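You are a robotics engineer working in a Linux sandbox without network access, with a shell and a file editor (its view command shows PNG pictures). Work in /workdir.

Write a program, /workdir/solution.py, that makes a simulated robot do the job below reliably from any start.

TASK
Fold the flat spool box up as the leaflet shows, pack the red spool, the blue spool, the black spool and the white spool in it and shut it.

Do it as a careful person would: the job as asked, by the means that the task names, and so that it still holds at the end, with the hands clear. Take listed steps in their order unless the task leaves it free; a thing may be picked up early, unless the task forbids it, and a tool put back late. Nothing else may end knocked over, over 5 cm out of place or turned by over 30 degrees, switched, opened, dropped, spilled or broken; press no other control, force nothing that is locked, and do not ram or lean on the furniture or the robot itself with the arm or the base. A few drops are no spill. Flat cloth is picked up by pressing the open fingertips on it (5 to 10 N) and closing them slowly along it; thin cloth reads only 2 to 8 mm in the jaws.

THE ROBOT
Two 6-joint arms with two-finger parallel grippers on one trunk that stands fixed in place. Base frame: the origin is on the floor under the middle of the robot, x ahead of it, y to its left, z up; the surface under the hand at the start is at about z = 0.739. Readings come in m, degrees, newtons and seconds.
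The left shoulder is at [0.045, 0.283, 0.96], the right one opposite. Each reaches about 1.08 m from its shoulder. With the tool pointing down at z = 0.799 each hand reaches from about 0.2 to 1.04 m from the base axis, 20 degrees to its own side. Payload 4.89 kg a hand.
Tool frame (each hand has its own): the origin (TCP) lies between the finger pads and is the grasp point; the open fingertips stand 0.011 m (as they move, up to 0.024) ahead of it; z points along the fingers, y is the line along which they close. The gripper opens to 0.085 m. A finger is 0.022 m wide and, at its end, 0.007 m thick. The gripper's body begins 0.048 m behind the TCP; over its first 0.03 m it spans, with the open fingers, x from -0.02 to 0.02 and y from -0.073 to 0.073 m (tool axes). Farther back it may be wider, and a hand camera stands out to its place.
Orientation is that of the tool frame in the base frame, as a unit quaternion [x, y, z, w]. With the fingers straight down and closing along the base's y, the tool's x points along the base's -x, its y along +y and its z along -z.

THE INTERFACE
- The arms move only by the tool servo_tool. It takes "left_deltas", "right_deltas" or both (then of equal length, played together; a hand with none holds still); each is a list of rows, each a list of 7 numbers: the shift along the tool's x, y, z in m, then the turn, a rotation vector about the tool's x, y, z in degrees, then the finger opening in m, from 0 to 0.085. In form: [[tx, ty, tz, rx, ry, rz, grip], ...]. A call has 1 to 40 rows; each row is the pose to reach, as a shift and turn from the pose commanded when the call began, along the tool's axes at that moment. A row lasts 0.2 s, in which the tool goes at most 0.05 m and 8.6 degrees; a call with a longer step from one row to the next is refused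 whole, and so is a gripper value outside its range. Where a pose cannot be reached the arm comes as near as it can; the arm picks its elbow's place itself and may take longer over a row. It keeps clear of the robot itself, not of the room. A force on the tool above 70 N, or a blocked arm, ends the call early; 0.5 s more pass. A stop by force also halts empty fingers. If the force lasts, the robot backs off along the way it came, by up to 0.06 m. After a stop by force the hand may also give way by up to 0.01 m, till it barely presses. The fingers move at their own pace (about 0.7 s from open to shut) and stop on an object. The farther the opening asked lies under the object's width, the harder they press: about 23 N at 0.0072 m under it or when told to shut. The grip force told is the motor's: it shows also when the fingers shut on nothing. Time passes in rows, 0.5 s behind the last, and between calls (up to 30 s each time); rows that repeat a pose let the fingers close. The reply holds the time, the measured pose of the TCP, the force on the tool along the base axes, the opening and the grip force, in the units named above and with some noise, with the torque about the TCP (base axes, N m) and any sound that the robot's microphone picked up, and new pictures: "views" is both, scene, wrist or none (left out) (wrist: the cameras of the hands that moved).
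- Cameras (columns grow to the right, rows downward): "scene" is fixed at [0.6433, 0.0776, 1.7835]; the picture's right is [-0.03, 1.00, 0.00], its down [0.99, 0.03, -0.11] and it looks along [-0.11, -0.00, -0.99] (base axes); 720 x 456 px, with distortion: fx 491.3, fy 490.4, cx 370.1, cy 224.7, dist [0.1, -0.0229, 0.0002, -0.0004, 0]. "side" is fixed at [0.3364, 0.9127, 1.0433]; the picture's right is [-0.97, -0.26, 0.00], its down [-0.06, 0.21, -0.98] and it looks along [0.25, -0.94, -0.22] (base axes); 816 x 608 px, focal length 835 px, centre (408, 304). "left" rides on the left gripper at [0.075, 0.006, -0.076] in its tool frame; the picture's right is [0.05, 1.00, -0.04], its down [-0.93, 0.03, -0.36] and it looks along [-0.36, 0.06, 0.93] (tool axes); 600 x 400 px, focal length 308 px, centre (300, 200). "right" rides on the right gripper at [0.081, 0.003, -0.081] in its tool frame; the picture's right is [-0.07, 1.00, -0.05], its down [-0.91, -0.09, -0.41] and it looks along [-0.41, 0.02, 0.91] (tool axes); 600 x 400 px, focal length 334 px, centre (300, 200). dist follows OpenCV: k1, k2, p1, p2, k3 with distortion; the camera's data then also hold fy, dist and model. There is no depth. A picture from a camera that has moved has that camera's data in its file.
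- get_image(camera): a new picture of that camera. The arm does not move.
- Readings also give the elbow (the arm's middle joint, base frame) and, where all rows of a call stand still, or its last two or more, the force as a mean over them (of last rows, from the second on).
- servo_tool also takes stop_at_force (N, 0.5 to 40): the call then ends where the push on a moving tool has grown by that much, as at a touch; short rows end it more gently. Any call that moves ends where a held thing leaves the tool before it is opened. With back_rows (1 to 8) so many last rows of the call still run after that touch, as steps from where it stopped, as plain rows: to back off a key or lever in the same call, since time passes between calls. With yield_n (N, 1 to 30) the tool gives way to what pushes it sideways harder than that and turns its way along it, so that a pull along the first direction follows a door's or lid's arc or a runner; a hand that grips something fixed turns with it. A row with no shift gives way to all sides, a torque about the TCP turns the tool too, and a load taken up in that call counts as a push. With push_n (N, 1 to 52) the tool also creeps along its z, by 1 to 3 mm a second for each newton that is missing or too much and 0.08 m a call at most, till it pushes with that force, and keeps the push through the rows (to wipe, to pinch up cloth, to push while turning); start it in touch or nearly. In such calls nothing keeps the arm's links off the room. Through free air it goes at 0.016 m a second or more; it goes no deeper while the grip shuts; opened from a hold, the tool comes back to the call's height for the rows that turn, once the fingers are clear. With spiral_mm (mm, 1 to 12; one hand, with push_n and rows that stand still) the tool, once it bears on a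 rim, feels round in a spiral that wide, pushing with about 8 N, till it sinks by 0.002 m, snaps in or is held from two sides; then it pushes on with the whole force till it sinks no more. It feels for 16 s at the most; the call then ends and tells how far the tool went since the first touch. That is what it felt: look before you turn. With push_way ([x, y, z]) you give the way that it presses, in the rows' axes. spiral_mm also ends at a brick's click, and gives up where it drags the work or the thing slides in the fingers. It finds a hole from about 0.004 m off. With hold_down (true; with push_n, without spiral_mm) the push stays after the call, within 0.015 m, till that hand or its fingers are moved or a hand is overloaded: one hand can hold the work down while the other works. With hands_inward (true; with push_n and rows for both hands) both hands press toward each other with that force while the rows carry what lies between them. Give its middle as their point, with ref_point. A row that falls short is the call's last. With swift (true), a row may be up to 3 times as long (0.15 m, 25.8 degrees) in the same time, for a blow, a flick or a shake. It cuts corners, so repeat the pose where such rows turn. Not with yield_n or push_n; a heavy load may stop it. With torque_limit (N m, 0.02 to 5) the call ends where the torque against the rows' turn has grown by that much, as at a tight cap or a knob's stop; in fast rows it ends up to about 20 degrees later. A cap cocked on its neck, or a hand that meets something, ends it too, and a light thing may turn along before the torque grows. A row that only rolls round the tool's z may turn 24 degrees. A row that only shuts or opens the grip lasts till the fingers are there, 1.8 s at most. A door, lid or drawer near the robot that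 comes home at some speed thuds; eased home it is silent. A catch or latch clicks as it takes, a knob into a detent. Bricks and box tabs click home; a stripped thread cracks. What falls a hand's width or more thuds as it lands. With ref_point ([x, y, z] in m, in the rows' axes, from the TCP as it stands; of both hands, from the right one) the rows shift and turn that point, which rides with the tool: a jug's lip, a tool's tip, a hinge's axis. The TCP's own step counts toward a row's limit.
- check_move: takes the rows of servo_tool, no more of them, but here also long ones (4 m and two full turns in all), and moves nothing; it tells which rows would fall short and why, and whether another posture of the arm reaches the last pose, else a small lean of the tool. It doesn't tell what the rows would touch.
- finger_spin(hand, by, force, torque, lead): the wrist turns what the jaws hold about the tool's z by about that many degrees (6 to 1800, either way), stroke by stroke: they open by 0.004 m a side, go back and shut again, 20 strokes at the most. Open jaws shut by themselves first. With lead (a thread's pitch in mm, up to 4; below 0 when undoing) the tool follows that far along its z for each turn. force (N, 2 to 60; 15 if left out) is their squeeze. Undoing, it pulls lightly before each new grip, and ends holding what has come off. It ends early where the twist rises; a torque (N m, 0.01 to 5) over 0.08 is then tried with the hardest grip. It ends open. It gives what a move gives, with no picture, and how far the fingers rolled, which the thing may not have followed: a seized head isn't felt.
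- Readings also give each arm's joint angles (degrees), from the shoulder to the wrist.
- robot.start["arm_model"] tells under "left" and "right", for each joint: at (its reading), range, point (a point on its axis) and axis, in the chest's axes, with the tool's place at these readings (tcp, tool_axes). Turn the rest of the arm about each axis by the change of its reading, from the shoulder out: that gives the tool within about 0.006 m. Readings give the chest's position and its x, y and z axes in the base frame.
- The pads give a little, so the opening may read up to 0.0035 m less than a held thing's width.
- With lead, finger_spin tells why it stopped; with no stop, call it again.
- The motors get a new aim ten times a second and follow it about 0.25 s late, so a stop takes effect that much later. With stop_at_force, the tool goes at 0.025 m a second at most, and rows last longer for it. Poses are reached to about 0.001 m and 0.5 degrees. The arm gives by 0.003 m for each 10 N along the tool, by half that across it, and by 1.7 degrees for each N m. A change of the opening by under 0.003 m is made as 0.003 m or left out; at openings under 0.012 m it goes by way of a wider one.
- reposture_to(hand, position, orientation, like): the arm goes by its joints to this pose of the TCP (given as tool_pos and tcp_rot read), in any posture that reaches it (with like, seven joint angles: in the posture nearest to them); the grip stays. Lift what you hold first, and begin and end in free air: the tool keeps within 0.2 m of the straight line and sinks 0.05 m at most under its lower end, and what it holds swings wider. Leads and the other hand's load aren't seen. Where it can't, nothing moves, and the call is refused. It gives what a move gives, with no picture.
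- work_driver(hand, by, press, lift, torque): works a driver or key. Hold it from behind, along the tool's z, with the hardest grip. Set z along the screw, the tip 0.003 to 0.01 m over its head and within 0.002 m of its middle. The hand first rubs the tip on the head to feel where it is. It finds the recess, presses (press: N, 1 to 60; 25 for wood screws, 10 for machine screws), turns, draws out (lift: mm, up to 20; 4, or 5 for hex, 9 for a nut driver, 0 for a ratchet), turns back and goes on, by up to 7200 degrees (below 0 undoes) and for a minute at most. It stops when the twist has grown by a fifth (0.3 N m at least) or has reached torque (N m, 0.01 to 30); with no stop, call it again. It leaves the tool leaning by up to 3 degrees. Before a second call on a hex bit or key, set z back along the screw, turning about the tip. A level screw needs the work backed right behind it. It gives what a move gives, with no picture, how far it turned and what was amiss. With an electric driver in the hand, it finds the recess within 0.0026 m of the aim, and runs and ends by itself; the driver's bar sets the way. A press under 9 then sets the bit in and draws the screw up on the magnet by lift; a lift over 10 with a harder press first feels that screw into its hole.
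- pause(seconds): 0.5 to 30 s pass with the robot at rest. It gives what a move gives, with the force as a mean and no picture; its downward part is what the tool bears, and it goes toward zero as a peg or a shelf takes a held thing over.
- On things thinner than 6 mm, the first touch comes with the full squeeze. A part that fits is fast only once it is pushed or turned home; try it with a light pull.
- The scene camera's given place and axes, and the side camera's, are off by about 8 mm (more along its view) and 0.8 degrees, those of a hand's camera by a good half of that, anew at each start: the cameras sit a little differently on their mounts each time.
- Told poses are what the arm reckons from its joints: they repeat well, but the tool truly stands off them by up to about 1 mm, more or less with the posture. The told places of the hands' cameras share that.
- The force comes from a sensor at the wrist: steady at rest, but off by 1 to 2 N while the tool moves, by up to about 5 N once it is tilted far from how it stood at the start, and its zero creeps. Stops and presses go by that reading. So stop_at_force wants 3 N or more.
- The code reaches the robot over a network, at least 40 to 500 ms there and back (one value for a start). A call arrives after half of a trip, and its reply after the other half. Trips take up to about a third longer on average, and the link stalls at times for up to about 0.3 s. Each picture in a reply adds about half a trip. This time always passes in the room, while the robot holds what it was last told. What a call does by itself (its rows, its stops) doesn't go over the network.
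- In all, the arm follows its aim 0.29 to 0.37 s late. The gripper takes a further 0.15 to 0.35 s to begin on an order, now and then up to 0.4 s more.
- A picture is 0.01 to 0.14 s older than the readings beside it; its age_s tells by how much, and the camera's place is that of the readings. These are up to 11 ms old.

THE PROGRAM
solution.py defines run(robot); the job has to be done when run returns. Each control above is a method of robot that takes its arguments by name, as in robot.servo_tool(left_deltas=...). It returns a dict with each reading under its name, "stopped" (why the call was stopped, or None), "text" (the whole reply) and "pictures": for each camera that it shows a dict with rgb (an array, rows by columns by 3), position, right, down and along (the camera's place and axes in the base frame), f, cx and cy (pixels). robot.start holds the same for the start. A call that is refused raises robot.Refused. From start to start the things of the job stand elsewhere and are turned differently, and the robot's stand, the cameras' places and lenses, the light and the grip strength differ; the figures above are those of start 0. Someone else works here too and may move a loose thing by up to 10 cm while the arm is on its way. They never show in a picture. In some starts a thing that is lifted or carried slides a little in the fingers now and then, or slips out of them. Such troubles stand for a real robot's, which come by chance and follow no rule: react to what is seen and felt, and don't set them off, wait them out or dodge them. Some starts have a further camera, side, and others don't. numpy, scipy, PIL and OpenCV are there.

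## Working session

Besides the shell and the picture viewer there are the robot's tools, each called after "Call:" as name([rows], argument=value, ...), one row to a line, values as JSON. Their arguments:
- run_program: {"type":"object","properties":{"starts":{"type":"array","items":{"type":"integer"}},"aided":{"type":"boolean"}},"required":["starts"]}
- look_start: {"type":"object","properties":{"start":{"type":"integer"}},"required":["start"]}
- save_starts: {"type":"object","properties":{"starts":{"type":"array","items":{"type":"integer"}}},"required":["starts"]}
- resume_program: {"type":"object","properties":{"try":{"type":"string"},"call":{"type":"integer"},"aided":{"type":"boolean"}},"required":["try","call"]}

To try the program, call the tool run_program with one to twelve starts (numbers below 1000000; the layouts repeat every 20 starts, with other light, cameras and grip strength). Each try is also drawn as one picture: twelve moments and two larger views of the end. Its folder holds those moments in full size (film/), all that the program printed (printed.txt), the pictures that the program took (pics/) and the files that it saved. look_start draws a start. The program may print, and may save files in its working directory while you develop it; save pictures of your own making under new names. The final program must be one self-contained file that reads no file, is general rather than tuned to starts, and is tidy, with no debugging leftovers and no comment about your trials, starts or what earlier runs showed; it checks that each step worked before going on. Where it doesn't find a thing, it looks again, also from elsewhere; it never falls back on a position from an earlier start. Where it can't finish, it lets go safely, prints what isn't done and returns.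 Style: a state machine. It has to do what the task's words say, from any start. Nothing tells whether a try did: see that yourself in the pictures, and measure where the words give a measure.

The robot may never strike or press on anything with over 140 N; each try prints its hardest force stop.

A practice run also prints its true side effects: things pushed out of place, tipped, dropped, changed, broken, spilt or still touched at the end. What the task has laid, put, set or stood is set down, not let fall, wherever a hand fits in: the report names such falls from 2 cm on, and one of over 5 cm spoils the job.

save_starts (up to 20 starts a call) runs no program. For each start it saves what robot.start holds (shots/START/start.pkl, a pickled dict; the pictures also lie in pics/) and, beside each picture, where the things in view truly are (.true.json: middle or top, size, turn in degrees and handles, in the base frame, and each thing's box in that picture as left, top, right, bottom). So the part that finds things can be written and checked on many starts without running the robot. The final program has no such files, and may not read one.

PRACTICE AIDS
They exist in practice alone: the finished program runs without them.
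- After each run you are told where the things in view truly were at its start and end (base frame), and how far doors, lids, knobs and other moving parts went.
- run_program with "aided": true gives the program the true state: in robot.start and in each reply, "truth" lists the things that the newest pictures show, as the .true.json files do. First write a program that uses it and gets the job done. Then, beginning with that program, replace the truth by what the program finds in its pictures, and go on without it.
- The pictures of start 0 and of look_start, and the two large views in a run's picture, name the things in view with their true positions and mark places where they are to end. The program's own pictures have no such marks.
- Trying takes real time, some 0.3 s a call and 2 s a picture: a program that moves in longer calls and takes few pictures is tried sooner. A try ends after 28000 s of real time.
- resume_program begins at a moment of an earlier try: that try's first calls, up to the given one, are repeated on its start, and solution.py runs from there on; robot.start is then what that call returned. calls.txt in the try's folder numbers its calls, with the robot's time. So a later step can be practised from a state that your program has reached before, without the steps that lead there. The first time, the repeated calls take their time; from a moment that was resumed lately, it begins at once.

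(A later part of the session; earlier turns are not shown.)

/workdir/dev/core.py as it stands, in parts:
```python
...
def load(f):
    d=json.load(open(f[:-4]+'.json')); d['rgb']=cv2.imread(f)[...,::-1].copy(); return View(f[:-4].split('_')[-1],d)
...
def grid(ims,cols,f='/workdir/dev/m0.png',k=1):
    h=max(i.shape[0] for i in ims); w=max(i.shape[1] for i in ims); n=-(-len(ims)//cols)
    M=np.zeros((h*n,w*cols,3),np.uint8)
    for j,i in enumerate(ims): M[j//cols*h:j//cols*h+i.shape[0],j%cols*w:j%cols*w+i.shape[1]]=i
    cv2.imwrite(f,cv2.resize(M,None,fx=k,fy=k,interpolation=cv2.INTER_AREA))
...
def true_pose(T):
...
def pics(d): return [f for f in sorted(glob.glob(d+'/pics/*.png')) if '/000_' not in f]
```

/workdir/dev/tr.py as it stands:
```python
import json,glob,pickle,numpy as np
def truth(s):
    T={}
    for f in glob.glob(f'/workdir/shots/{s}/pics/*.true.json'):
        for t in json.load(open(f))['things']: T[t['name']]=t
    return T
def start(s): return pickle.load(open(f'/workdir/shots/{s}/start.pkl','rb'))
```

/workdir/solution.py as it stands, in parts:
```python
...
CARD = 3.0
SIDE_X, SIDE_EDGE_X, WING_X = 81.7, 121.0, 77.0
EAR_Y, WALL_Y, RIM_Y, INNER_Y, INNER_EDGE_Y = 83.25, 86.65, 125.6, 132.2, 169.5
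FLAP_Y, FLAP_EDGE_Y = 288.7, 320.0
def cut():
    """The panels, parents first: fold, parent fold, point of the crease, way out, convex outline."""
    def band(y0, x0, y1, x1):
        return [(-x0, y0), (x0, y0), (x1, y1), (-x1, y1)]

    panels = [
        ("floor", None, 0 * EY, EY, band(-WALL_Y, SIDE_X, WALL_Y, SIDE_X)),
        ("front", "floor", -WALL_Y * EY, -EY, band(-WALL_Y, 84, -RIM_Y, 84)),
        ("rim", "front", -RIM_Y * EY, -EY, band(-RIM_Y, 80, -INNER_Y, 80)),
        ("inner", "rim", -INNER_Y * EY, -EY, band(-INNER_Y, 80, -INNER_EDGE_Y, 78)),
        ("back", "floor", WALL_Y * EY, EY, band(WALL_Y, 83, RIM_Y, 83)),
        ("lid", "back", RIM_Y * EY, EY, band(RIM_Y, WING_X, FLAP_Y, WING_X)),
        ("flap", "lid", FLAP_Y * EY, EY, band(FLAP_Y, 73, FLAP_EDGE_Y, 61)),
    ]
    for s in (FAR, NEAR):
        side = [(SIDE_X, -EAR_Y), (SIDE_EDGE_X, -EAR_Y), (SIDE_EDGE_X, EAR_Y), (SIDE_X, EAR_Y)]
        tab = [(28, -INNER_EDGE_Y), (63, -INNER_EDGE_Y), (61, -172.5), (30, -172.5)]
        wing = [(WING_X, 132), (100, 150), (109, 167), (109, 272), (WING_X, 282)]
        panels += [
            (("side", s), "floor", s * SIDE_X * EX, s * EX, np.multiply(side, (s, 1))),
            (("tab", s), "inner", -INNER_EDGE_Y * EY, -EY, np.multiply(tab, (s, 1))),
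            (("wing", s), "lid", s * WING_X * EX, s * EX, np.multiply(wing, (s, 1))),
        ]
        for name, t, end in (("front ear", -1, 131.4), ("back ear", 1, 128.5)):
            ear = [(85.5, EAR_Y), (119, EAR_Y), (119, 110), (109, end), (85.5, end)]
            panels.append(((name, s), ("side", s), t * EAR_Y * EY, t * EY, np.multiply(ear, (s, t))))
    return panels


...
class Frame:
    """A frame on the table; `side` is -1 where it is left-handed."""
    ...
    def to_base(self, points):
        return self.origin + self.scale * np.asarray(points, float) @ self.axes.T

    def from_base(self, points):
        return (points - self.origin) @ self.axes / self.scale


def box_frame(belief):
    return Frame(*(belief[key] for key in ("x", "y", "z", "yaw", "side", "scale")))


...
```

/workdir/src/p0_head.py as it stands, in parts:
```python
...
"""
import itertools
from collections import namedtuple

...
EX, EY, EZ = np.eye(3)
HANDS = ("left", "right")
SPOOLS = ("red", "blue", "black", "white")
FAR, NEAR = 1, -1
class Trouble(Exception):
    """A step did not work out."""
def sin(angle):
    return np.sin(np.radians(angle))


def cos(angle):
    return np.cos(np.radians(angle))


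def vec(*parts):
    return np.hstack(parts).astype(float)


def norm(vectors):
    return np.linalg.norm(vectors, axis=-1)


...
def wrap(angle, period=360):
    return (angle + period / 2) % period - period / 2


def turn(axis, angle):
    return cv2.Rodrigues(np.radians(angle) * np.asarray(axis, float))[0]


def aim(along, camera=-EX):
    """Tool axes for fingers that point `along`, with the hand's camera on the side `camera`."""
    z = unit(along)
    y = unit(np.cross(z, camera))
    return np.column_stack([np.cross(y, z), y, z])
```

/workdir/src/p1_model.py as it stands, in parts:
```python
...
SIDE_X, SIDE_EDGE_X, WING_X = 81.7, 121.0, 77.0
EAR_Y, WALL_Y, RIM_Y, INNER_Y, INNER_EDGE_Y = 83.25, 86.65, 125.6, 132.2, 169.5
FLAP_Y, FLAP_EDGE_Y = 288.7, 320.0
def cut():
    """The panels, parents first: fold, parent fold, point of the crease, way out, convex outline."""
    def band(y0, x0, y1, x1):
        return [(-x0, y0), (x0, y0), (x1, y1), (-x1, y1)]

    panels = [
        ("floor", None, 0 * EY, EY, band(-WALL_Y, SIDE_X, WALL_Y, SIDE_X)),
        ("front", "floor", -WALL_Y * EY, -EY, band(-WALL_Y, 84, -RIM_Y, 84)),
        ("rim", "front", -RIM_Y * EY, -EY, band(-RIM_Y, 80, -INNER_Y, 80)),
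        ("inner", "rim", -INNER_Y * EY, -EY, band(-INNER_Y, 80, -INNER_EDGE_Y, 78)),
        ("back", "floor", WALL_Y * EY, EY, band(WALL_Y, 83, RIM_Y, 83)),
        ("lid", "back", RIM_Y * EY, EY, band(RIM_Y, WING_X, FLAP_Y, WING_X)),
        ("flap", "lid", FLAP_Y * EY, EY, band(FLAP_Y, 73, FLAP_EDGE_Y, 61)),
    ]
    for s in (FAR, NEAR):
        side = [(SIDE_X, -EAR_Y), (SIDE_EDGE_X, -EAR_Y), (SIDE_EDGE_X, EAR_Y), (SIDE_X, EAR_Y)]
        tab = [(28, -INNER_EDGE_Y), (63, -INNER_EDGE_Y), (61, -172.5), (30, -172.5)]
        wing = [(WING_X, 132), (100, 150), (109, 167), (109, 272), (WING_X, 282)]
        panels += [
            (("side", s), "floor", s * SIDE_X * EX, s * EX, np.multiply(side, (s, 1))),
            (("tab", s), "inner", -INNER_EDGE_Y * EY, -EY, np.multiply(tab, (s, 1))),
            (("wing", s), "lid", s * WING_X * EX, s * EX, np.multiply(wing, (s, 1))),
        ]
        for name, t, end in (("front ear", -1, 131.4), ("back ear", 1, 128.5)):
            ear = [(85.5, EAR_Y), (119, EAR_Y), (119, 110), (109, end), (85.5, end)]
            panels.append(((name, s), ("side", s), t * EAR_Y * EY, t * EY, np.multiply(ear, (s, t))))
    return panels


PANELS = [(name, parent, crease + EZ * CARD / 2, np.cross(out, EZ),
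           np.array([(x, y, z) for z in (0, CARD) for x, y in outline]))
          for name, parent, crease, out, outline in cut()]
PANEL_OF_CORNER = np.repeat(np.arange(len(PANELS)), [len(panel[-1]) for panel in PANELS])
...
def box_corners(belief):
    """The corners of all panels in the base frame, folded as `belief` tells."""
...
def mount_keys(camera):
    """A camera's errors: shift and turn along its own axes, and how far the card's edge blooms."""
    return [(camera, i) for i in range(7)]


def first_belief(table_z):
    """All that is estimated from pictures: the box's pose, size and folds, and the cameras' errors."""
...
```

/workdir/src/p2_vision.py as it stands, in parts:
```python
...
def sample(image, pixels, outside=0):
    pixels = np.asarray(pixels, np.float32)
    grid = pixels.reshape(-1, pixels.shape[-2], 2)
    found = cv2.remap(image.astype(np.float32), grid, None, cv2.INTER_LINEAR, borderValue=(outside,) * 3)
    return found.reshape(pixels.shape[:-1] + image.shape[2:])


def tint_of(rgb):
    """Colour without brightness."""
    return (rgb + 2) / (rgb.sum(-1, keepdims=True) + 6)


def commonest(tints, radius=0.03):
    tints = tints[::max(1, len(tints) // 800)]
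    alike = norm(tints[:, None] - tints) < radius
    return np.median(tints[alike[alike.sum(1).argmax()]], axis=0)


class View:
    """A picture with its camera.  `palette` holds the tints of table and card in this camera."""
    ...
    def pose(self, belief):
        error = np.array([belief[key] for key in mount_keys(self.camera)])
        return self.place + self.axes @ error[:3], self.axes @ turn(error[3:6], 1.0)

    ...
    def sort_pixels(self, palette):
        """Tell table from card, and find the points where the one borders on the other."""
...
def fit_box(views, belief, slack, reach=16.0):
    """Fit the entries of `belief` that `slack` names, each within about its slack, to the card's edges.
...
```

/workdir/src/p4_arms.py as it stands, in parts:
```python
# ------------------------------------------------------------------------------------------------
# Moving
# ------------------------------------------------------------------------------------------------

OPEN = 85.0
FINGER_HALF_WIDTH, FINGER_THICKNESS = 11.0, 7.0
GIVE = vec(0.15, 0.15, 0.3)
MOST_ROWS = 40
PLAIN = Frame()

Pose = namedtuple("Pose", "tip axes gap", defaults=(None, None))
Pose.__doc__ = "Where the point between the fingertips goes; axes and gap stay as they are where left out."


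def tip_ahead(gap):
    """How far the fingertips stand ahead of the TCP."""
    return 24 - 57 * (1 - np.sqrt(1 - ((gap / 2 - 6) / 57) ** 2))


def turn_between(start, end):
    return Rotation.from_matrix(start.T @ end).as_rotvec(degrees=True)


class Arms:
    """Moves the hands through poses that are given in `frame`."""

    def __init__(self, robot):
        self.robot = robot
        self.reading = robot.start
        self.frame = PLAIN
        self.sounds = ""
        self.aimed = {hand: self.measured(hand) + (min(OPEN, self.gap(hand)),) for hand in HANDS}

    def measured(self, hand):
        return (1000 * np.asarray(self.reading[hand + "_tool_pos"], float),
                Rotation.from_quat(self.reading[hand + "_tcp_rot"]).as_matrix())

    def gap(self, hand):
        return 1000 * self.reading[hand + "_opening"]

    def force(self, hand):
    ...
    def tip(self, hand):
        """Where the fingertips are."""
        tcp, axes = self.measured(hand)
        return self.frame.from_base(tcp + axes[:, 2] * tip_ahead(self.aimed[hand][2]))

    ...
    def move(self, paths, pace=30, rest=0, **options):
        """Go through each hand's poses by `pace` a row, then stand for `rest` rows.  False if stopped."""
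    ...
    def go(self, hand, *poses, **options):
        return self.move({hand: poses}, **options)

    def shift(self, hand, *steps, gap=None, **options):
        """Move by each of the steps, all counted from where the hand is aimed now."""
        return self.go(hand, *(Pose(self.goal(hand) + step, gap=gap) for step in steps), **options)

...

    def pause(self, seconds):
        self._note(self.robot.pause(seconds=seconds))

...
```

View /workdir/dev/m0.png

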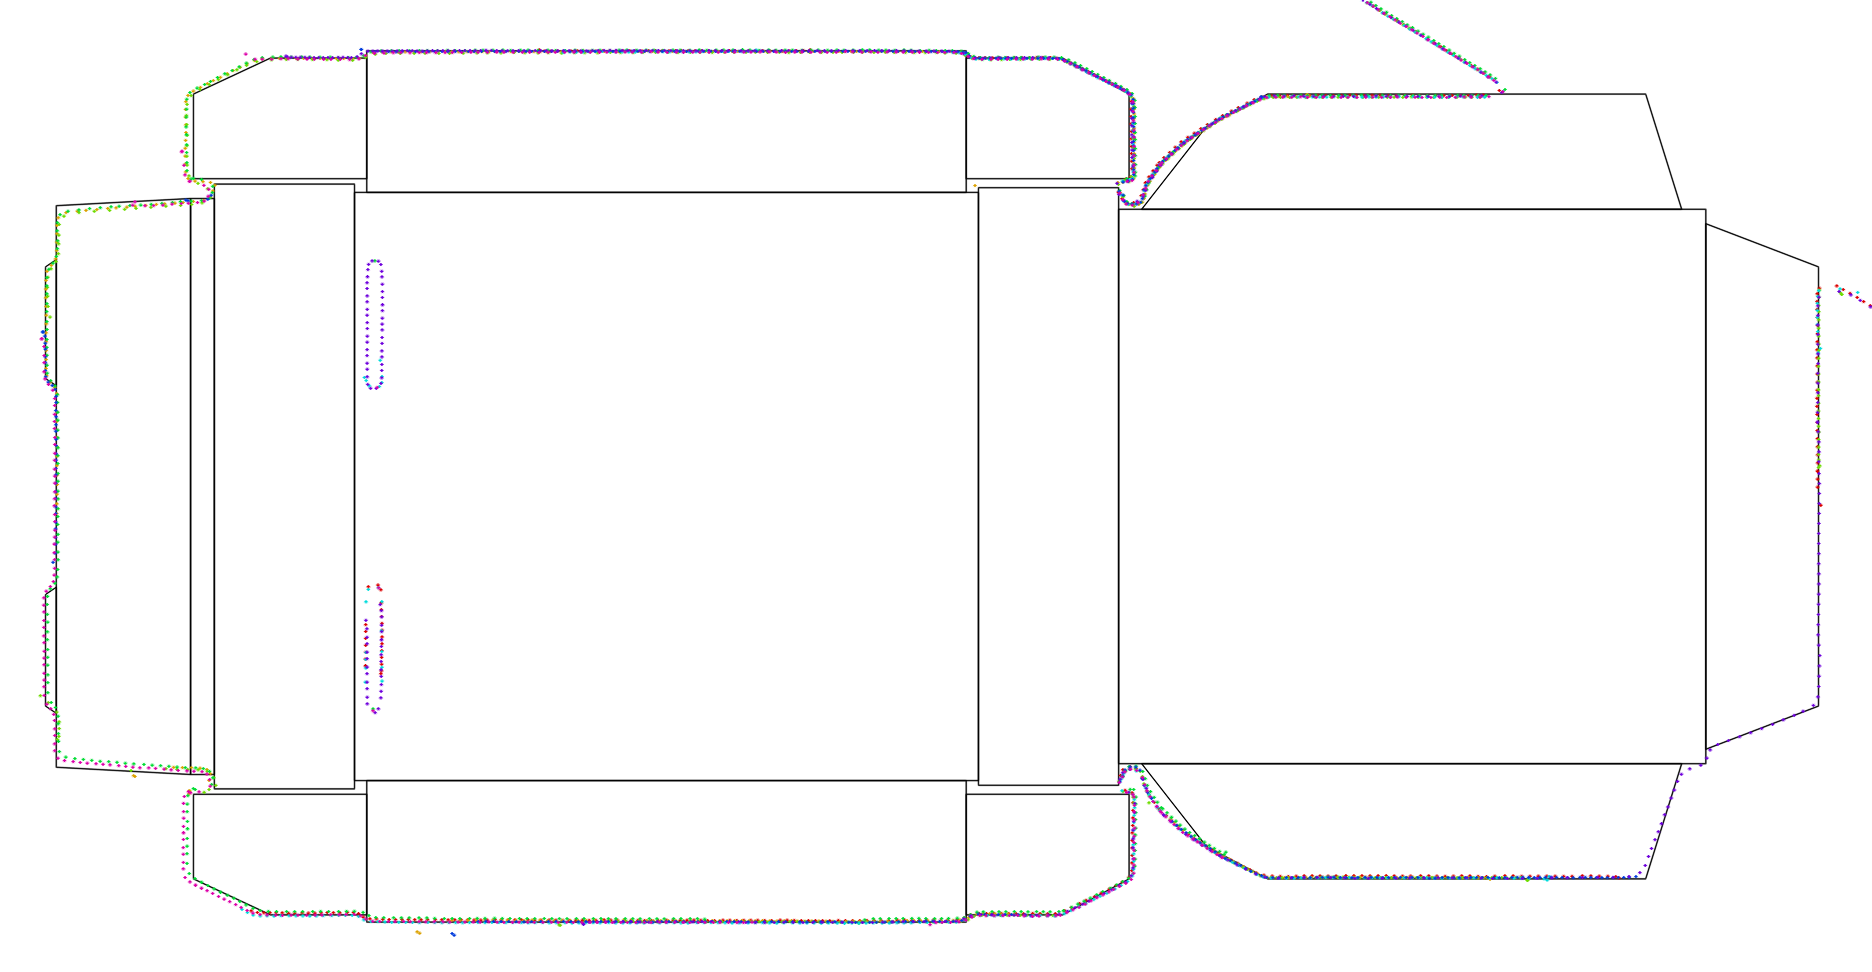

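```bash
cd /workdir && python3 - <<'E'
import re
s=open('src/p1_model.py').read()
s=s.replace('band(-RIM_Y, 80, -INNER_Y, 80)','band(-RIM_Y, 79.3, -INNER_Y, 78.8)').replace('band(-INNER_Y, 80, -INNER_EDGE_Y, 78)','band(-INNER_Y, 78.8, -INNER_EDGE_Y, 75.8)')
s=s.replace('band(RIM_Y, WING_X, FLAP_Y, WING_X)','band(RIM_Y, 78.6, FLAP_Y, 78.6)')
s=s.replace('[(28, -INNER_EDGE_Y), (63, -INNER_EDGE_Y), (61, -172.5), (30, -172.5)]','[(27, -INNER_EDGE_Y), (62.5, -INNER_EDGE_Y), (60.5, -172.5), (30, -172.5)]')
s=s.replace('[(WING_X, 132), (100, 150), (109, 167), (109, 272), (WING_X, 282)]','[(WING_X, 131), (83.6, 133), (89.7, 137.2), (97, 146), (108.8, 166), (108.8, 270), (WING_X, 283)]')
s=s.replace('-1, 131.4), ("back ear", 1, 128.5)','-1, 133.3), ("back ear", 1, 129.6)').replace('(119, 110)','(119, end - 20)')
open('src/p1_model.py','w').write(s)
E
cat > src/p3_table.py <<'E'
CELL = 4.0
GRID = np.stack(np.meshgrid(np.arange(100, 1200, CELL), np.arange(-900, 900, CELL), indexing="ij"), -1)
SPOOL_RADII = np.arange(21.0, 30.1, 1.5)
SPOOL_HEIGHT = 24.0

Spool = namedtuple("Spool", "place radius score")


def at_height(places, z):
    return np.concatenate([places, np.full(np.shape(places)[:-1] + (1,), z)], -1)


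def cells(places):
    """Base x and y as column and row of the table's grid."""
    return ((np.asarray(places)[..., :2] - GRID[0, 0]) / CELL)[..., ::-1]


def cover(shapes, size=GRID.shape[:2]):
    """The mask that the convex hulls of these sets of pixels cover."""
    mask = np.zeros(size, np.uint8)
    for shape in shapes:
        cv2.fillConvexPoly(mask, cv2.convexHull(np.round(8 * shape).astype(np.int32)), 1, shift=3)
    return mask > 0


def by_panel(corners):
    return [corners[PANEL_OF_CORNER == panel] for panel in range(len(PANELS))]


def room(blocked):
    """For each cell, how far it is to the nearest blocked one."""
    return CELL * ndimage.distance_transform_edt(~blocked)


def table_tint(views, belief):
    """The commonest tint ahead of the two shoulders."""
    zone = GRID[(np.abs(GRID[..., 0] - 720) < 150) & (np.abs(np.abs(GRID[..., 1]) - 390) < 160)]
    tints = np.vstack([sample(view.tint, view.pixels(belief, at_height(zone, belief["z"]))) for view in views])
    return commonest(tints[tints.sum(1) > 0.99])


def card_tint(views, belief):
    """The commonest tint within the box's outline."""
    corners = box_corners(belief)
    tints = np.vstack([view.tint[cover(by_panel(view.pixels(belief, corners)), view.rgb.shape[:2])] for view in views])
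    if len(tints) < 1000:
        raise Trouble(f"the {views[0].camera} camera does not show the box")
    return commonest(tints)


def find_box(views, belief, table_tints, yaws):
    """Search the whole table for a gap of the box's shape in it.  Returns the rough belief, or None."""
    plane = at_height(GRID, belief["z"])
    table = np.max([sample(norm(view.tint - table_tints[view.camera]) < 0.07, view.pixels(belief, plane))
                    for view in views], axis=0)
    eye, half, best = views[0].pose(belief)[0], int(400 / CELL), (0,)
    for yaw in yaws:
        corners = box_corners({**belief, "yaw": yaw})
        shadow = eye + (corners - eye) * ((belief["z"] - eye[2]) / (corners[:, 2:] - eye[2]))
        inside = cover(by_panel(cells(shadow) - cells((belief["x"], belief["y"])) + half), (2 * half + 1,) * 2)
        around = (room(inside) < 25) & ~inside
        score = cv2.filter2D(table, -1, around / around.sum() - 2 * inside / inside.sum())
        cell = np.unravel_index(score.argmax(), score.shape)
        best = max(best, (score[cell], *GRID[cell], yaw))
    return {**belief, **dict(zip(("x", "y", "yaw"), best[1:]))} if best[0] > 0.45 else None


def spool_colour(rgb, ground, card):
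    red, _, blue = tint_of(rgb) - card
    if red > 0.06:
        return "red"
    if blue - red > 0.36:
        return "blue"
    return "white" if rgb.sum() > 1.15 * ground.sum() else "black"


def find_spools(view, belief, middle=(730, 0), span=(380, 780), step=1.5):
    """The roundest flange of each colour that the view shows within `span` of `middle`."""
    axes = [np.arange(mid - half, mid + half, step) for mid, half in zip(middle, span)]
    places = np.stack(np.meshgrid(*axes, indexing="ij"), -1)
    pixels = view.pixels(belief, at_height(places, belief["z"] + SPOOL_HEIGHT))
    rgb, ground = sample(view.rgb, pixels), sample(view.is_table | view.is_card, pixels) > 0.5
    shades = np.log(cv2.GaussianBlur(rgb, (0, 0), 1.2 / step) + 25)
    slope = (np.gradient(shades, step, axis=0) + 1j * np.gradient(shades, step, axis=1))
    grain = (slope ** 2).sum(-1) / ((np.abs(slope) ** 2).sum(-1) + 0.035 ** 2)
    offsets = step * np.arange(-int(44 / step), int(44 / step) + 1)
    spoke = offsets[:, None] + 1j * offsets
    scores = []
    for radius in SPOOL_RADII:
        ring = np.exp(-((np.abs(spoke) - radius) / 1.2) ** 2)
        ring = ring / ring.sum() * np.exp(2j * np.angle(spoke))
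        scores.append(sum(cv2.filter2D(part(grain).copy(), -1, part(ring).copy()) for part in (np.real, np.imag)))
    score, size, rim = np.max(scores, axis=0), np.argmax(scores, axis=0), len(offsets) // 2
    peaks = (score > 0.42) & (score == ndimage.maximum_filter(score, int(50 / step)))
    found = {}
    for cell in sorted(map(tuple, np.argwhere(peaks[rim:-rim, rim:-rim]) + rim), key=score.__getitem__):
        patch = tuple(slice(index - rim, index + rim + 1) for index in cell)
        radius = SPOOL_RADII[size[cell]]
        face, around = np.abs(np.abs(spoke) - 13) < 6, np.abs(np.abs(spoke) - radius - 9) < 4
        if ground[patch][around].mean() > 0.3:
            colour = spool_colour(np.median(rgb[patch][face], axis=0),
                                  np.median(rgb[patch][around & ground[patch]], axis=0), view.palette[1])
            found[colour] = Spool(places[cell], radius, score[cell])
    return found


E
cat > dev/t2.py <<'E'
from core import *
ims=[]
for s in map(int,sys.argv[1:]):
    S=start(s); T=truth(s); tp=true_pose(T); T={**truth((s+20)%40),**T}
    v=View('scene',S['pictures']['scene']); b=first_belief(739); b.update(x=650)
    t0=time.time()
    tt={'scene':table_tint([v],b)}; b=find_box([v],b,tt,range(0,360,5))
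    if b is None: print(s,'not found'); continue
    e0=vec(b['x'],b['y'],wrap(b['yaw']))-tp
    v.sort_pixels((tt['scene'],card_tint([v],b)))
    b.update(x=tp[0],y=tp[1],yaw=tp[2],z=T['flat spool box']['foot_top_z'][0]*1000)
    b,n=fit_box([v],b,dict(zip(mount_keys('scene'),[8,8,12,.8,.8,.8,.5]))); t1=time.time()
    F=find_spools(v,b)
    def err(c):
        if c+' spool' not in T: return '?'
        return '%.0f'%norm(F[c].place-1000*np.array(T[c+' spool']['centre'][:2]))
    print(s,e0.round(),'gap %.2f'%norm(v.palette[0]-v.palette[1]),' '.join(f"{c[:3]} {err(c)}/{F[c].score:.2f}" if c in F else c[:3]+' -' for c in SPOOLS),'%.1f %.1f'%(t1-t0,time.time()-t1))
E
python3 dev/t1.py | cut -c1-60; python3 dev/t2.py $(seq 0 39)
```

```text
start16 0.4 s 0.50 [0.03 0.85 0.14] z0.0 s0.9983 [-3.12  0.4
start16 0.4 s 0.50 [0.03 0.85 0.14] z0.0 s0.9983 [-3.11  0.4
start19 0.4 s 0.55 [ 0.89  0.42 -0.05] z-0.2 s1.0014 [ 3.02 
start19 0.4 s 0.55 [ 0.89  0.43 -0.05] z-0.3 s1.0014 [ 3.02 
_start3 0.4 s 0.71 [-0.32  0.48 -0.02] z-0.3 s0.9996 [-2.45 
_start3 0.4 s 0.71 [-0.32  0.48 -0.02] z-0.3 s0.9996 [-2.46 
_start7 0.4 s 0.79 [ 0.08  0.16 -0.21] z0.3 s0.9997 [ 1.96  
_start7 0.4 s 0.79 [ 0.07  0.15 -0.21] z0.3 s0.9997 [ 1.96  
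0 [-17.  -0.  -2.] gap 0.26 red 5/0.92 blu 2/0.78 bla 3/0.75 whi 1/0.96 0.6 0.3
1 [  0. -17.  -2.] gap 0.30 red - blu 1/0.78 bla 1/0.69 whi 1/0.95 0.5 0.3
2 [-5. 15.  2.] gap 0.27 red - blu 1/0.64 bla 7/0.78 whi 0/0.96 0.5 0.3
3 [-6. -0.  0.] gap 0.23 red 1/0.87 blu 0/0.49 bla 6/0.47 whi 2/0.97 0.6 0.3
4 [ 11. -11.   2.] gap 0.24 red 4/0.89 blu 1/0.69 bla 5/0.81 whi 1/0.96 0.6 0.3
5 [-5.  1. -2.] gap 0.27 red 2/0.89 blu 3/0.68 bla 380/0.44 whi 1/0.95 0.5 0.3
6 [-8. 12. -1.] gap 0.25 red 2/0.83 blu 2/0.74 bla 17/0.57 whi 7/0.60 0.5 0.3
7 [-1. -6. -2.] gap 0.25 red 3/0.91 blu 2/0.80 bla 681/0.49 whi 2/0.95 0.5 0.3
8 [ 7. -1. -1.] gap 0.18 red 1/0.90 blu 2/0.82 bla 3/0.51 whi 0/0.97 0.5 0.3
9 [-9.  3.  1.] gap 0.22 red 7/0.80 blu 1/0.71 bla 9/0.71 whi 1/0.95 0.5 0.3
10 [ 7. -8.  1.] gap 0.22 red 17/0.70 blu 1/0.74 bla 14/0.57 whi 1/0.97 0.5 0.3
11 [18. -1. -1.] gap 0.20 red 0/0.88 blu 3/0.66 bla 1/0.55 whi 1/0.96 0.6 0.3
12 [-11. -16.  -1.] gap 0.24 red 1/0.49 blu 3/0.81 bla 2/0.74 whi 2/0.97 0.6 0.3
13 [-10.  14.  -0.] gap 0.23 red 3/0.76 blu 2/0.75 bla 6/0.81 whi 780/0.43 0.6 0.3
14 [ 2. -1.  0.] gap 0.22 red 7/0.86 blu 4/0.69 bla 103/0.51 whi 1/0.50 0.6 0.3
15 [-6.  3. -1.] gap 0.21 red - blu 1/0.85 bla 10/0.60 whi 0/0.96 0.6 0.3
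16 [  7. -24.  -2.] gap 0.24 red 1/0.88 blu - bla 785/0.52 whi 1/0.93 0.5 0.3
17 [22. -2.  1.] gap 0.20 red 1/0.91 blu 0/0.82 bla 2/0.80 whi 1/0.95 0.6 0.3
18 [ -9. -12.  -4.] gap 0.26 red - blu 1/0.79 bla 5/0.77 whi 1/0.96 0.6 0.3
19 not found
20 [  3. -16.  -2.] gap 0.25 red 6/0.87 blu - bla 6/0.66 whi 119/0.47 0.6 0.3
21 [ 0. -5. -2.] gap 0.24 red - blu 2/0.68 bla 6/0.68 whi 0/0.96 0.6 0.3
22 [-6.  7.  2.] gap 0.23 red 0/0.93 blu 1/0.85 bla 1/0.69 whi 0/0.96 0.6 0.3
23 [ 666. -264. -195.] gap 0.12 red 355/0.47 blu 0/0.72 bla 1/0.72 whi 2/0.96 0.6 0.3
24 [11. -7.  2.] gap 0.27 red 6/0.91 blu 1/0.75 bla 6/0.80 whi 0/0.95 0.6 0.3
25 [  3. -23.  -2.] gap 0.23 red 2/0.91 blu 3/0.73 bla 2/0.68 whi 3/0.49 0.6 0.3
26 [ 212. -396. -121.] gap 0.16 red 44/0.86 blu - bla - whi 110/0.53 0.6 0.3
27 [  3. -10.  -2.] gap 0.26 red 2/0.91 blu 1/0.77 bla 149/0.48 whi 4/0.56 0.6 0.3
28 [-5. -1. -1.] gap 0.26 red 6/0.87 blu - bla 4/0.69 whi 2/0.95 0.6 0.3
29 [-8. -1.  1.] gap 0.17 red 4/0.81 blu 0/0.72 bla 707/0.47 whi 1/0.93 0.6 0.3
30 not found
31 [ 6. -5. -1.] gap 0.25 red 2/0.89 blu 1/0.84 bla 2/0.66 whi 2/0.96 0.6 0.3
32 [ 1.  8. -1.] gap 0.21 red 1/0.91 blu 2/0.80 bla 1/0.71 whi 555/0.45 0.5 0.3
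33 [-10.   2.   0.] gap 0.24 red 1/0.89 blu - bla 648/0.47 whi 2/0.53 0.6 0.3
34 [ -6. -13.   0.] gap 0.21 red 2/0.88 blu 1/0.79 bla 2/0.76 whi 1/0.93 0.6 0.3
35 [ 2.  2. -1.] gap 0.22 red 2/0.89 blu 1/0.78 bla 4/0.78 whi 2/0.95 0.6 0.3
36 [-13. -12.  -2.] gap 0.25 red 6/0.90 blu 1/0.65 bla 7/0.57 whi 1/0.93 0.5 0.3
37 [22. 14.  1.] gap 0.25 red 1/0.92 blu 2/0.80 bla 4/0.73 whi 1/0.96 0.6 0.3
38 [ 15. -12.   2.] gap 0.20 red 3/0.88 blu 2/0.58 bla 5/0.78 whi 1/0.52 0.6 0.3
39 [ 6. 13.  0.] gap 0.23 red 2/0.82 blu 1/0.69 bla 766/0.53 whi 0/0.94 0.5 0.3
```

```bash
cd /workdir && python3 - <<'E'
s=open('src/p3_table.py').read()
s=s.replace('''    """The commonest tint ahead of the two shoulders."""
    zone = GRID[(np.abs(GRID[..., 0] - 720) < 150) & (np.abs(np.abs(GRID[..., 1]) - 390) < 160)]
    tints = np.vstack([sample(view.tint, view.pixels(belief, at_height(zone, belief["z"]))) for view in views])
    return commonest(tints[tints.sum(1) > 0.99])
''','''    """The commonest of the cooler tints ahead of the robot."""
    zone = GRID[(np.abs(GRID[..., 0] - 720) < 150) & (np.abs(GRID[..., 1]) < 550)]
    tints = np.vstack([sample(view.tint, view.pixels(belief, at_height(zone, belief["z"]))) for view in views])
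    tints = tints[tints.sum(1) > 0.99]
    coolness = tints[:, 2] - tints[:, 0]
    return commonest(tints[coolness >= np.median(coolness)])
''')
s=s.replace('''    score, size, rim = np.max(scores, axis=0), np.argmax(scores, axis=0), len(offsets) // 2
    peaks = (score > 0.42) &''','''    score, size, rim = np.max(scores, axis=0), np.argmax(scores, axis=0), len(offsets) // 2
    eye = view.pose(belief)[0]
    lower_flange = places + (eye[:2] - places) * (SPOOL_HEIGHT - 1) / (eye[2] - belief["z"])
    score = score + 0.5 * np.minimum(sample(score, ((lower_flange - places[0, 0]) / step)[..., ::-1]), 0.5)
    peaks = (score > 0.6) &''')
s+='''# ------------------------------------------------------------------------------------------------
# Planning on the table
# ------------------------------------------------------------------------------------------------

BEST_PLACE = vec(620, -70)
BALANCE_POINT = vec(0, 55, 0)
CARRY_GRIP_Y = 25.0


def rectangle(x0, x1, y0, y1):
    """Points all round a rectangle of the box frame."""
    corners = [(x0, y0, 0), (x1, y0, 0), (x1, y1, 0), (x0, y1, 0)]
    return np.vstack([np.linspace(corners[i - 1], corners[i], 10) for i in range(4)])


CARRIED_SHAPES = [rectangle(-80, 80, -173, 320), rectangle(-120, 120, -130, 270), rectangle(-150, 150, -45, 95)]
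WORK_SHAPES = [rectangle(-185, 185, -60, 20), rectangle(-150, 150, -150, 300), rectangle(-40, 40, -250, 440)]
RESTING_SHAPES = [rectangle(-145, 145, -50, 80), rectangle(-85, 85, -200, 350)]


def pose_frame(pose, side):
    return Frame(pose[0], pose[1], 0, pose[2], side)


class TableMap:
    """Where the table is, and where something tall stands on it."""

    def __init__(self, views, belief):
        plane = at_height(GRID, belief["z"])
        bare = np.max([sample(view.is_table, view.pixels(belief, plane)) for view in views], axis=0) > 0.5
        bare = ndimage.binary_opening(bare, iterations=2)
        bare |= room(cover(by_panel(cells(box_corners(belief))))) < 12
        bare = ndimage.binary_fill_holes(ndimage.binary_closing(bare, iterations=3))
        parts, _ = ndimage.label(bare)
        bare = parts == 1 + np.bincount(parts.ravel())[1:].argmax()
        self.to_edge = room(~cover([cells(GRID[bare])]))
        hidden = ~bare & (self.to_edge > 20)
        tall = hidden & (room(room(~hidden) > 45) < 75)
        self.to_tall = room(tall) - room(~tall) if tall.any() else np.full(tall.shape, 1000.0)

    @staticmethod
    def lack(distances, places, wanted):
        """By how much the places fall short of the wanted distance."""
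        return np.maximum(wanted - sample(distances, cells(places)), 0)

    def drawback(self, pose, side):
        """How poor a place this is for folding."""
        frame = pose_frame(pose, side)
        return (20 * self.lack(self.to_tall, frame.to_base(np.vstack(WORK_SHAPES)), 5).max()
                + 3 * self.lack(self.to_edge, frame.to_base(np.vstack(RESTING_SHAPES) * (0.5, 1, 1)), 75).max()
                + norm((pose[:2] - BEST_PLACE * (1, side)) * (0.5, 1)) + 6 * abs(wrap(pose[2], 180)))

    def blank_route(self, belief):
        """Poses that lead the blank to the best place for folding; only its own if that will do."""
        side, start = belief["side"], vec(belief["x"], belief["y"], belief["yaw"])
        square = start[2] - wrap(start[2], 180)
        goal = min((vec(x, side * y, square) for x in range(520, 770, 10) for y in range(-130, 0, 20)),
                   key=lambda pose: self.drawback(pose, side))
        if self.drawback(start, side) < self.drawback(goal, side) + 45:
            return start[None]

        def cost(route):
            frames = [pose_frame(pose, side) for pose in route]
            shape = np.array([frame.to_base(np.vstack(CARRIED_SHAPES)) for frame in frames])
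            balance = np.array([frame.to_base(BALANCE_POINT) for frame in frames])
            return (10 * self.lack(self.to_tall, shape, 20).max(1).sum() + self.lack(self.to_edge, balance, 50).sum()
                    + norm(np.diff(route, axis=0)).sum())

        vias = [start + part * (goal - start) + (dx, dy, 0)
                for part in (0.5, 0.2) for dx in (0, -30, -60, -100) for dy in (0, -70, 70)]
        return min((np.vstack([np.linspace(start, via, 8), np.linspace(via, goal, 8)[1:]]) for via in vias), key=cost)

    def spool_spots(self, route, side, margin):
        """Where a spool is out of the blank's and the hands' way, and can get into the open box."""
        work = pose_frame(route[-1], side)
        shapes = [work.to_base(shape) for shape in WORK_SHAPES]
        shapes += [pose_frame(pose, side).to_base(shape) for pose in route for shape in CARRIED_SHAPES]
        return ((room(cover(map(cells, shapes))) > SPOOL_RADII[-1] + margin)
                & (work.from_base(at_height(GRID, 0))[..., 1] < -margin))

    def way(self, start, goal, spools=()):
        """Places along a short way that keeps over the table and off tall things and `spools`."""
        vias = np.vstack([(start + goal) / 2, GRID[50::8, ::8].reshape(-1, 2)])
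        ways = np.concatenate([np.linspace(start, vias, 20), np.linspace(vias, goal, 20)[1:]]).swapaxes(0, 1)
        burden = 1 + self.lack(self.to_tall, ways, 100) ** 2 / 100 + self.lack(self.to_edge, ways, 50) / 10
        for spool in spools:
            burden += np.maximum(85 - norm(ways - spool.place), 0) / 5
        return ways[(norm(np.diff(ways, axis=1)) * (burden[:, 1:] + burden[:, :-1])).sum(1).argmin()]

    def grasp_axes(self, place, spools):
        """Tool axes with which the open hand has the most room round a spool."""
        def cost(angle):
            x, y = turn(EZ, angle)[:2, :2].T
            fingers = place + np.outer((-1, 1), 50 * y)
            crowding = sum(np.maximum(55 - norm(fingers - spool.place), 0).sum() for spool in spools)
            bulk = place + np.array([75 * y, -75 * y, -100 * x, 55 * x])
            return crowding + self.lack(self.to_tall, bulk, 25).sum() + abs(angle) / 30

        return aim(-EZ, turn(EZ, min(range(-90, 91, 15), key=cost)) @ -EX)


'''
open('src/p3_table.py','w').write(s)
s=open('src/p0_head.py').read()
s=s.replace('import itertools\nfrom collections import namedtuple','from collections import Counter, namedtuple\nfrom enum import Enum')
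open('src/p0_head.py','w').write(s)
s=open('src/p4_arms.py').read()
s=s.replace('''def turn_between(''','''def nudged(pose, step):
    return pose._replace(tip=pose.tip + step)


def drawn_back(pose, distance):
    return nudged(pose, -distance * pose.axes[:, 2])


def viewpoint(eye, target, camera=-EX):
    """The pose in which the hand's camera stands at `eye` and has `target` in view above the fingers."""
    axes = aim(np.subtract(target, eye), camera) @ turn(EY, CAMERA_PITCH)
    return Pose(eye - axes @ CAMERA_PLACE + axes[:, 2] * tip_ahead(OPEN), axes, OPEN)


def turn_between(''').replace('PLAIN = Frame()\n','CAMERA_PLACE, CAMERA_PITCH = vec(81, 0, -80), 29.0\nDOWN = aim(-EZ)\n').replace('self.frame = PLAIN','self.frame = Frame()')
s=s.replace('''    def pause(self''','''    def hop(self, hand, height, *poses):
        """Travel to the poses by way of `height`."""
        here, there = self.goal(hand), poses[0].tip
        self.travel({hand: [Pose(vec(here[:2], max(here[2], height))),
                            poses[0]._replace(tip=vec(there[:2], max(there[2], height))), *poses]})

    def touch(self, hand, step, force=4):
        """Feel along `step`.  True if something was met."""
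        return not self.shift(hand, step, stop_at_force=force)

    def pause(self''')
open('src/p4_arms.py','w').write(s)
E
cat > src/p5_folds.py <<'E'
# ------------------------------------------------------------------------------------------------
# The folding motions, in the box frame.  Card springs back, so each crease is taken past its
# angle and held there to set.
# ------------------------------------------------------------------------------------------------

FORK = 40.0
SETTING_TIME = 9.0
WALL_HEIGHT = RIM_Y - WALL_Y + CARD
BACK_CREASE = vec(0, WALL_Y, CARD / 2)


class Leaf(namedtuple("Leaf", "crease out length camera")):
    """A stretch of card that lies flat from `crease` outward and is swung up about it."""

    def pad_on(self, angle, overlap, lean):
        """The outer finger's pad bears on the free edge and reaches past it by `overlap`."""
        along, under = self.out * cos(angle) + EZ * sin(angle), self.out * sin(angle) - EZ * cos(angle)
        up, inward = self.out * sin(lean) + EZ * cos(lean), EZ * sin(lean) - self.out * cos(lean)
        pad = self.crease + along * self.length + under * CARD / 2 - overlap * (up if angle < 90 - lean else along)
        return Pose(pad + inward * FORK / 2, aim(-up, self.camera), FORK)


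SIDE_LEAF = {s: Leaf(vec(s * SIDE_X, -20, CARD / 2), s * EX, SIDE_EDGE_X - SIDE_X, -EY) for s in (FAR, NEAR)}
FRONT_LEAF = Leaf(vec(0, -WALL_Y, CARD / 2), -EY, INNER_EDGE_Y - WALL_Y, -EX)
INNER_LEAF = Leaf(vec(0, 2 - RIM_Y, CARD / 2), -EY, INNER_EDGE_Y - RIM_Y + 2, -EX)
BACK_LEAF = Leaf(BACK_CREASE, EY, FLAP_EDGE_Y - WALL_Y - 1, -EX)
FLAP_LEAF = Leaf(vec(0, FLAP_Y, CARD / 2), EY, FLAP_EDGE_Y - FLAP_Y, -EX)


def bend_lip(arms, hand, leaf, push, angle):
    """Press a pad against a flat leaf's edge and draw it up, so that it stays off the table."""
    arms.hop(hand, 70, nudged(leaf.pad_on(0, 0, 6), 4 * leaf.out + 6 * EZ))
    arms.touch(hand, -9 * EZ)
    arms.shift(hand, -0.2 * EZ, rest=6, push_n=push, push_way=-leaf.out)
    arms.shift(hand, *(leaf.length * (EZ * sin(a) - leaf.out * (1 - cos(a))) for a in range(4, angle + 1, 4)))
    drop = 0.6 * leaf.length * sin(angle)
    back = leaf.length * (1 - cos(angle))
    arms.shift(hand, *(leaf.out * out - EZ * down for out, down in ((back / 2, drop * 0.55), (back, drop), (back + 8, drop))),
               pace=4)


def fork_under(arms, hand, leaf, angle, overlap):
    """Lower the open hand over a bent lip, with the outer pad just outside of it."""
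    beside = nudged(leaf.pad_on(angle, overlap, 20), 6 * leaf.out)
    arms.hop(hand, 70, nudged(beside, 4 * EZ))
    arms.go(hand, beside)


def fold_side(arms, hand, s, start, peak):
    leaf = SIDE_LEAF[s]

    def at(angle):
        return leaf.pad_on(angle, np.interp(angle, (40, 70), (3, 11)), 20)

    start = 10 if start < 25 else min(start - 5, 65)
    fork_under(arms, hand, leaf, start, 3)
    arms.go(hand, *(nudged(at(a), -3 * leaf.out * (a < 45)) for a in np.arange(start, 70, 5)),
            *map(at, np.linspace(70, peak, 10)), rest=2)
    arms.pause(SETTING_TIME + 1)
    arms.go(hand, *map(at, np.linspace(peak, 70, 8)), rest=2)


def fold_ear(arms, hand, s, end, peak):
    """Sweep the ear at the front (end -1) or back (end 1) of a raised side inward with the shut fingers."""
    def at(angle):
        along, ahead = end * EY * cos(angle) - s * EX * sin(angle), -end * EY * sin(angle) - s * EX * cos(angle)
        bulk = CARD / 2 + FINGER_HALF_WIDTH * abs(ahead[0]) + FINGER_THICKNESS * abs(ahead[1])
        return Pose(vec(s * SIDE_X, end * EAR_Y, 13) + 27 * along - bulk * ahead, aim(0.12 * ahead - EZ), 0)

    arms.hop(hand, 70, at(-50))
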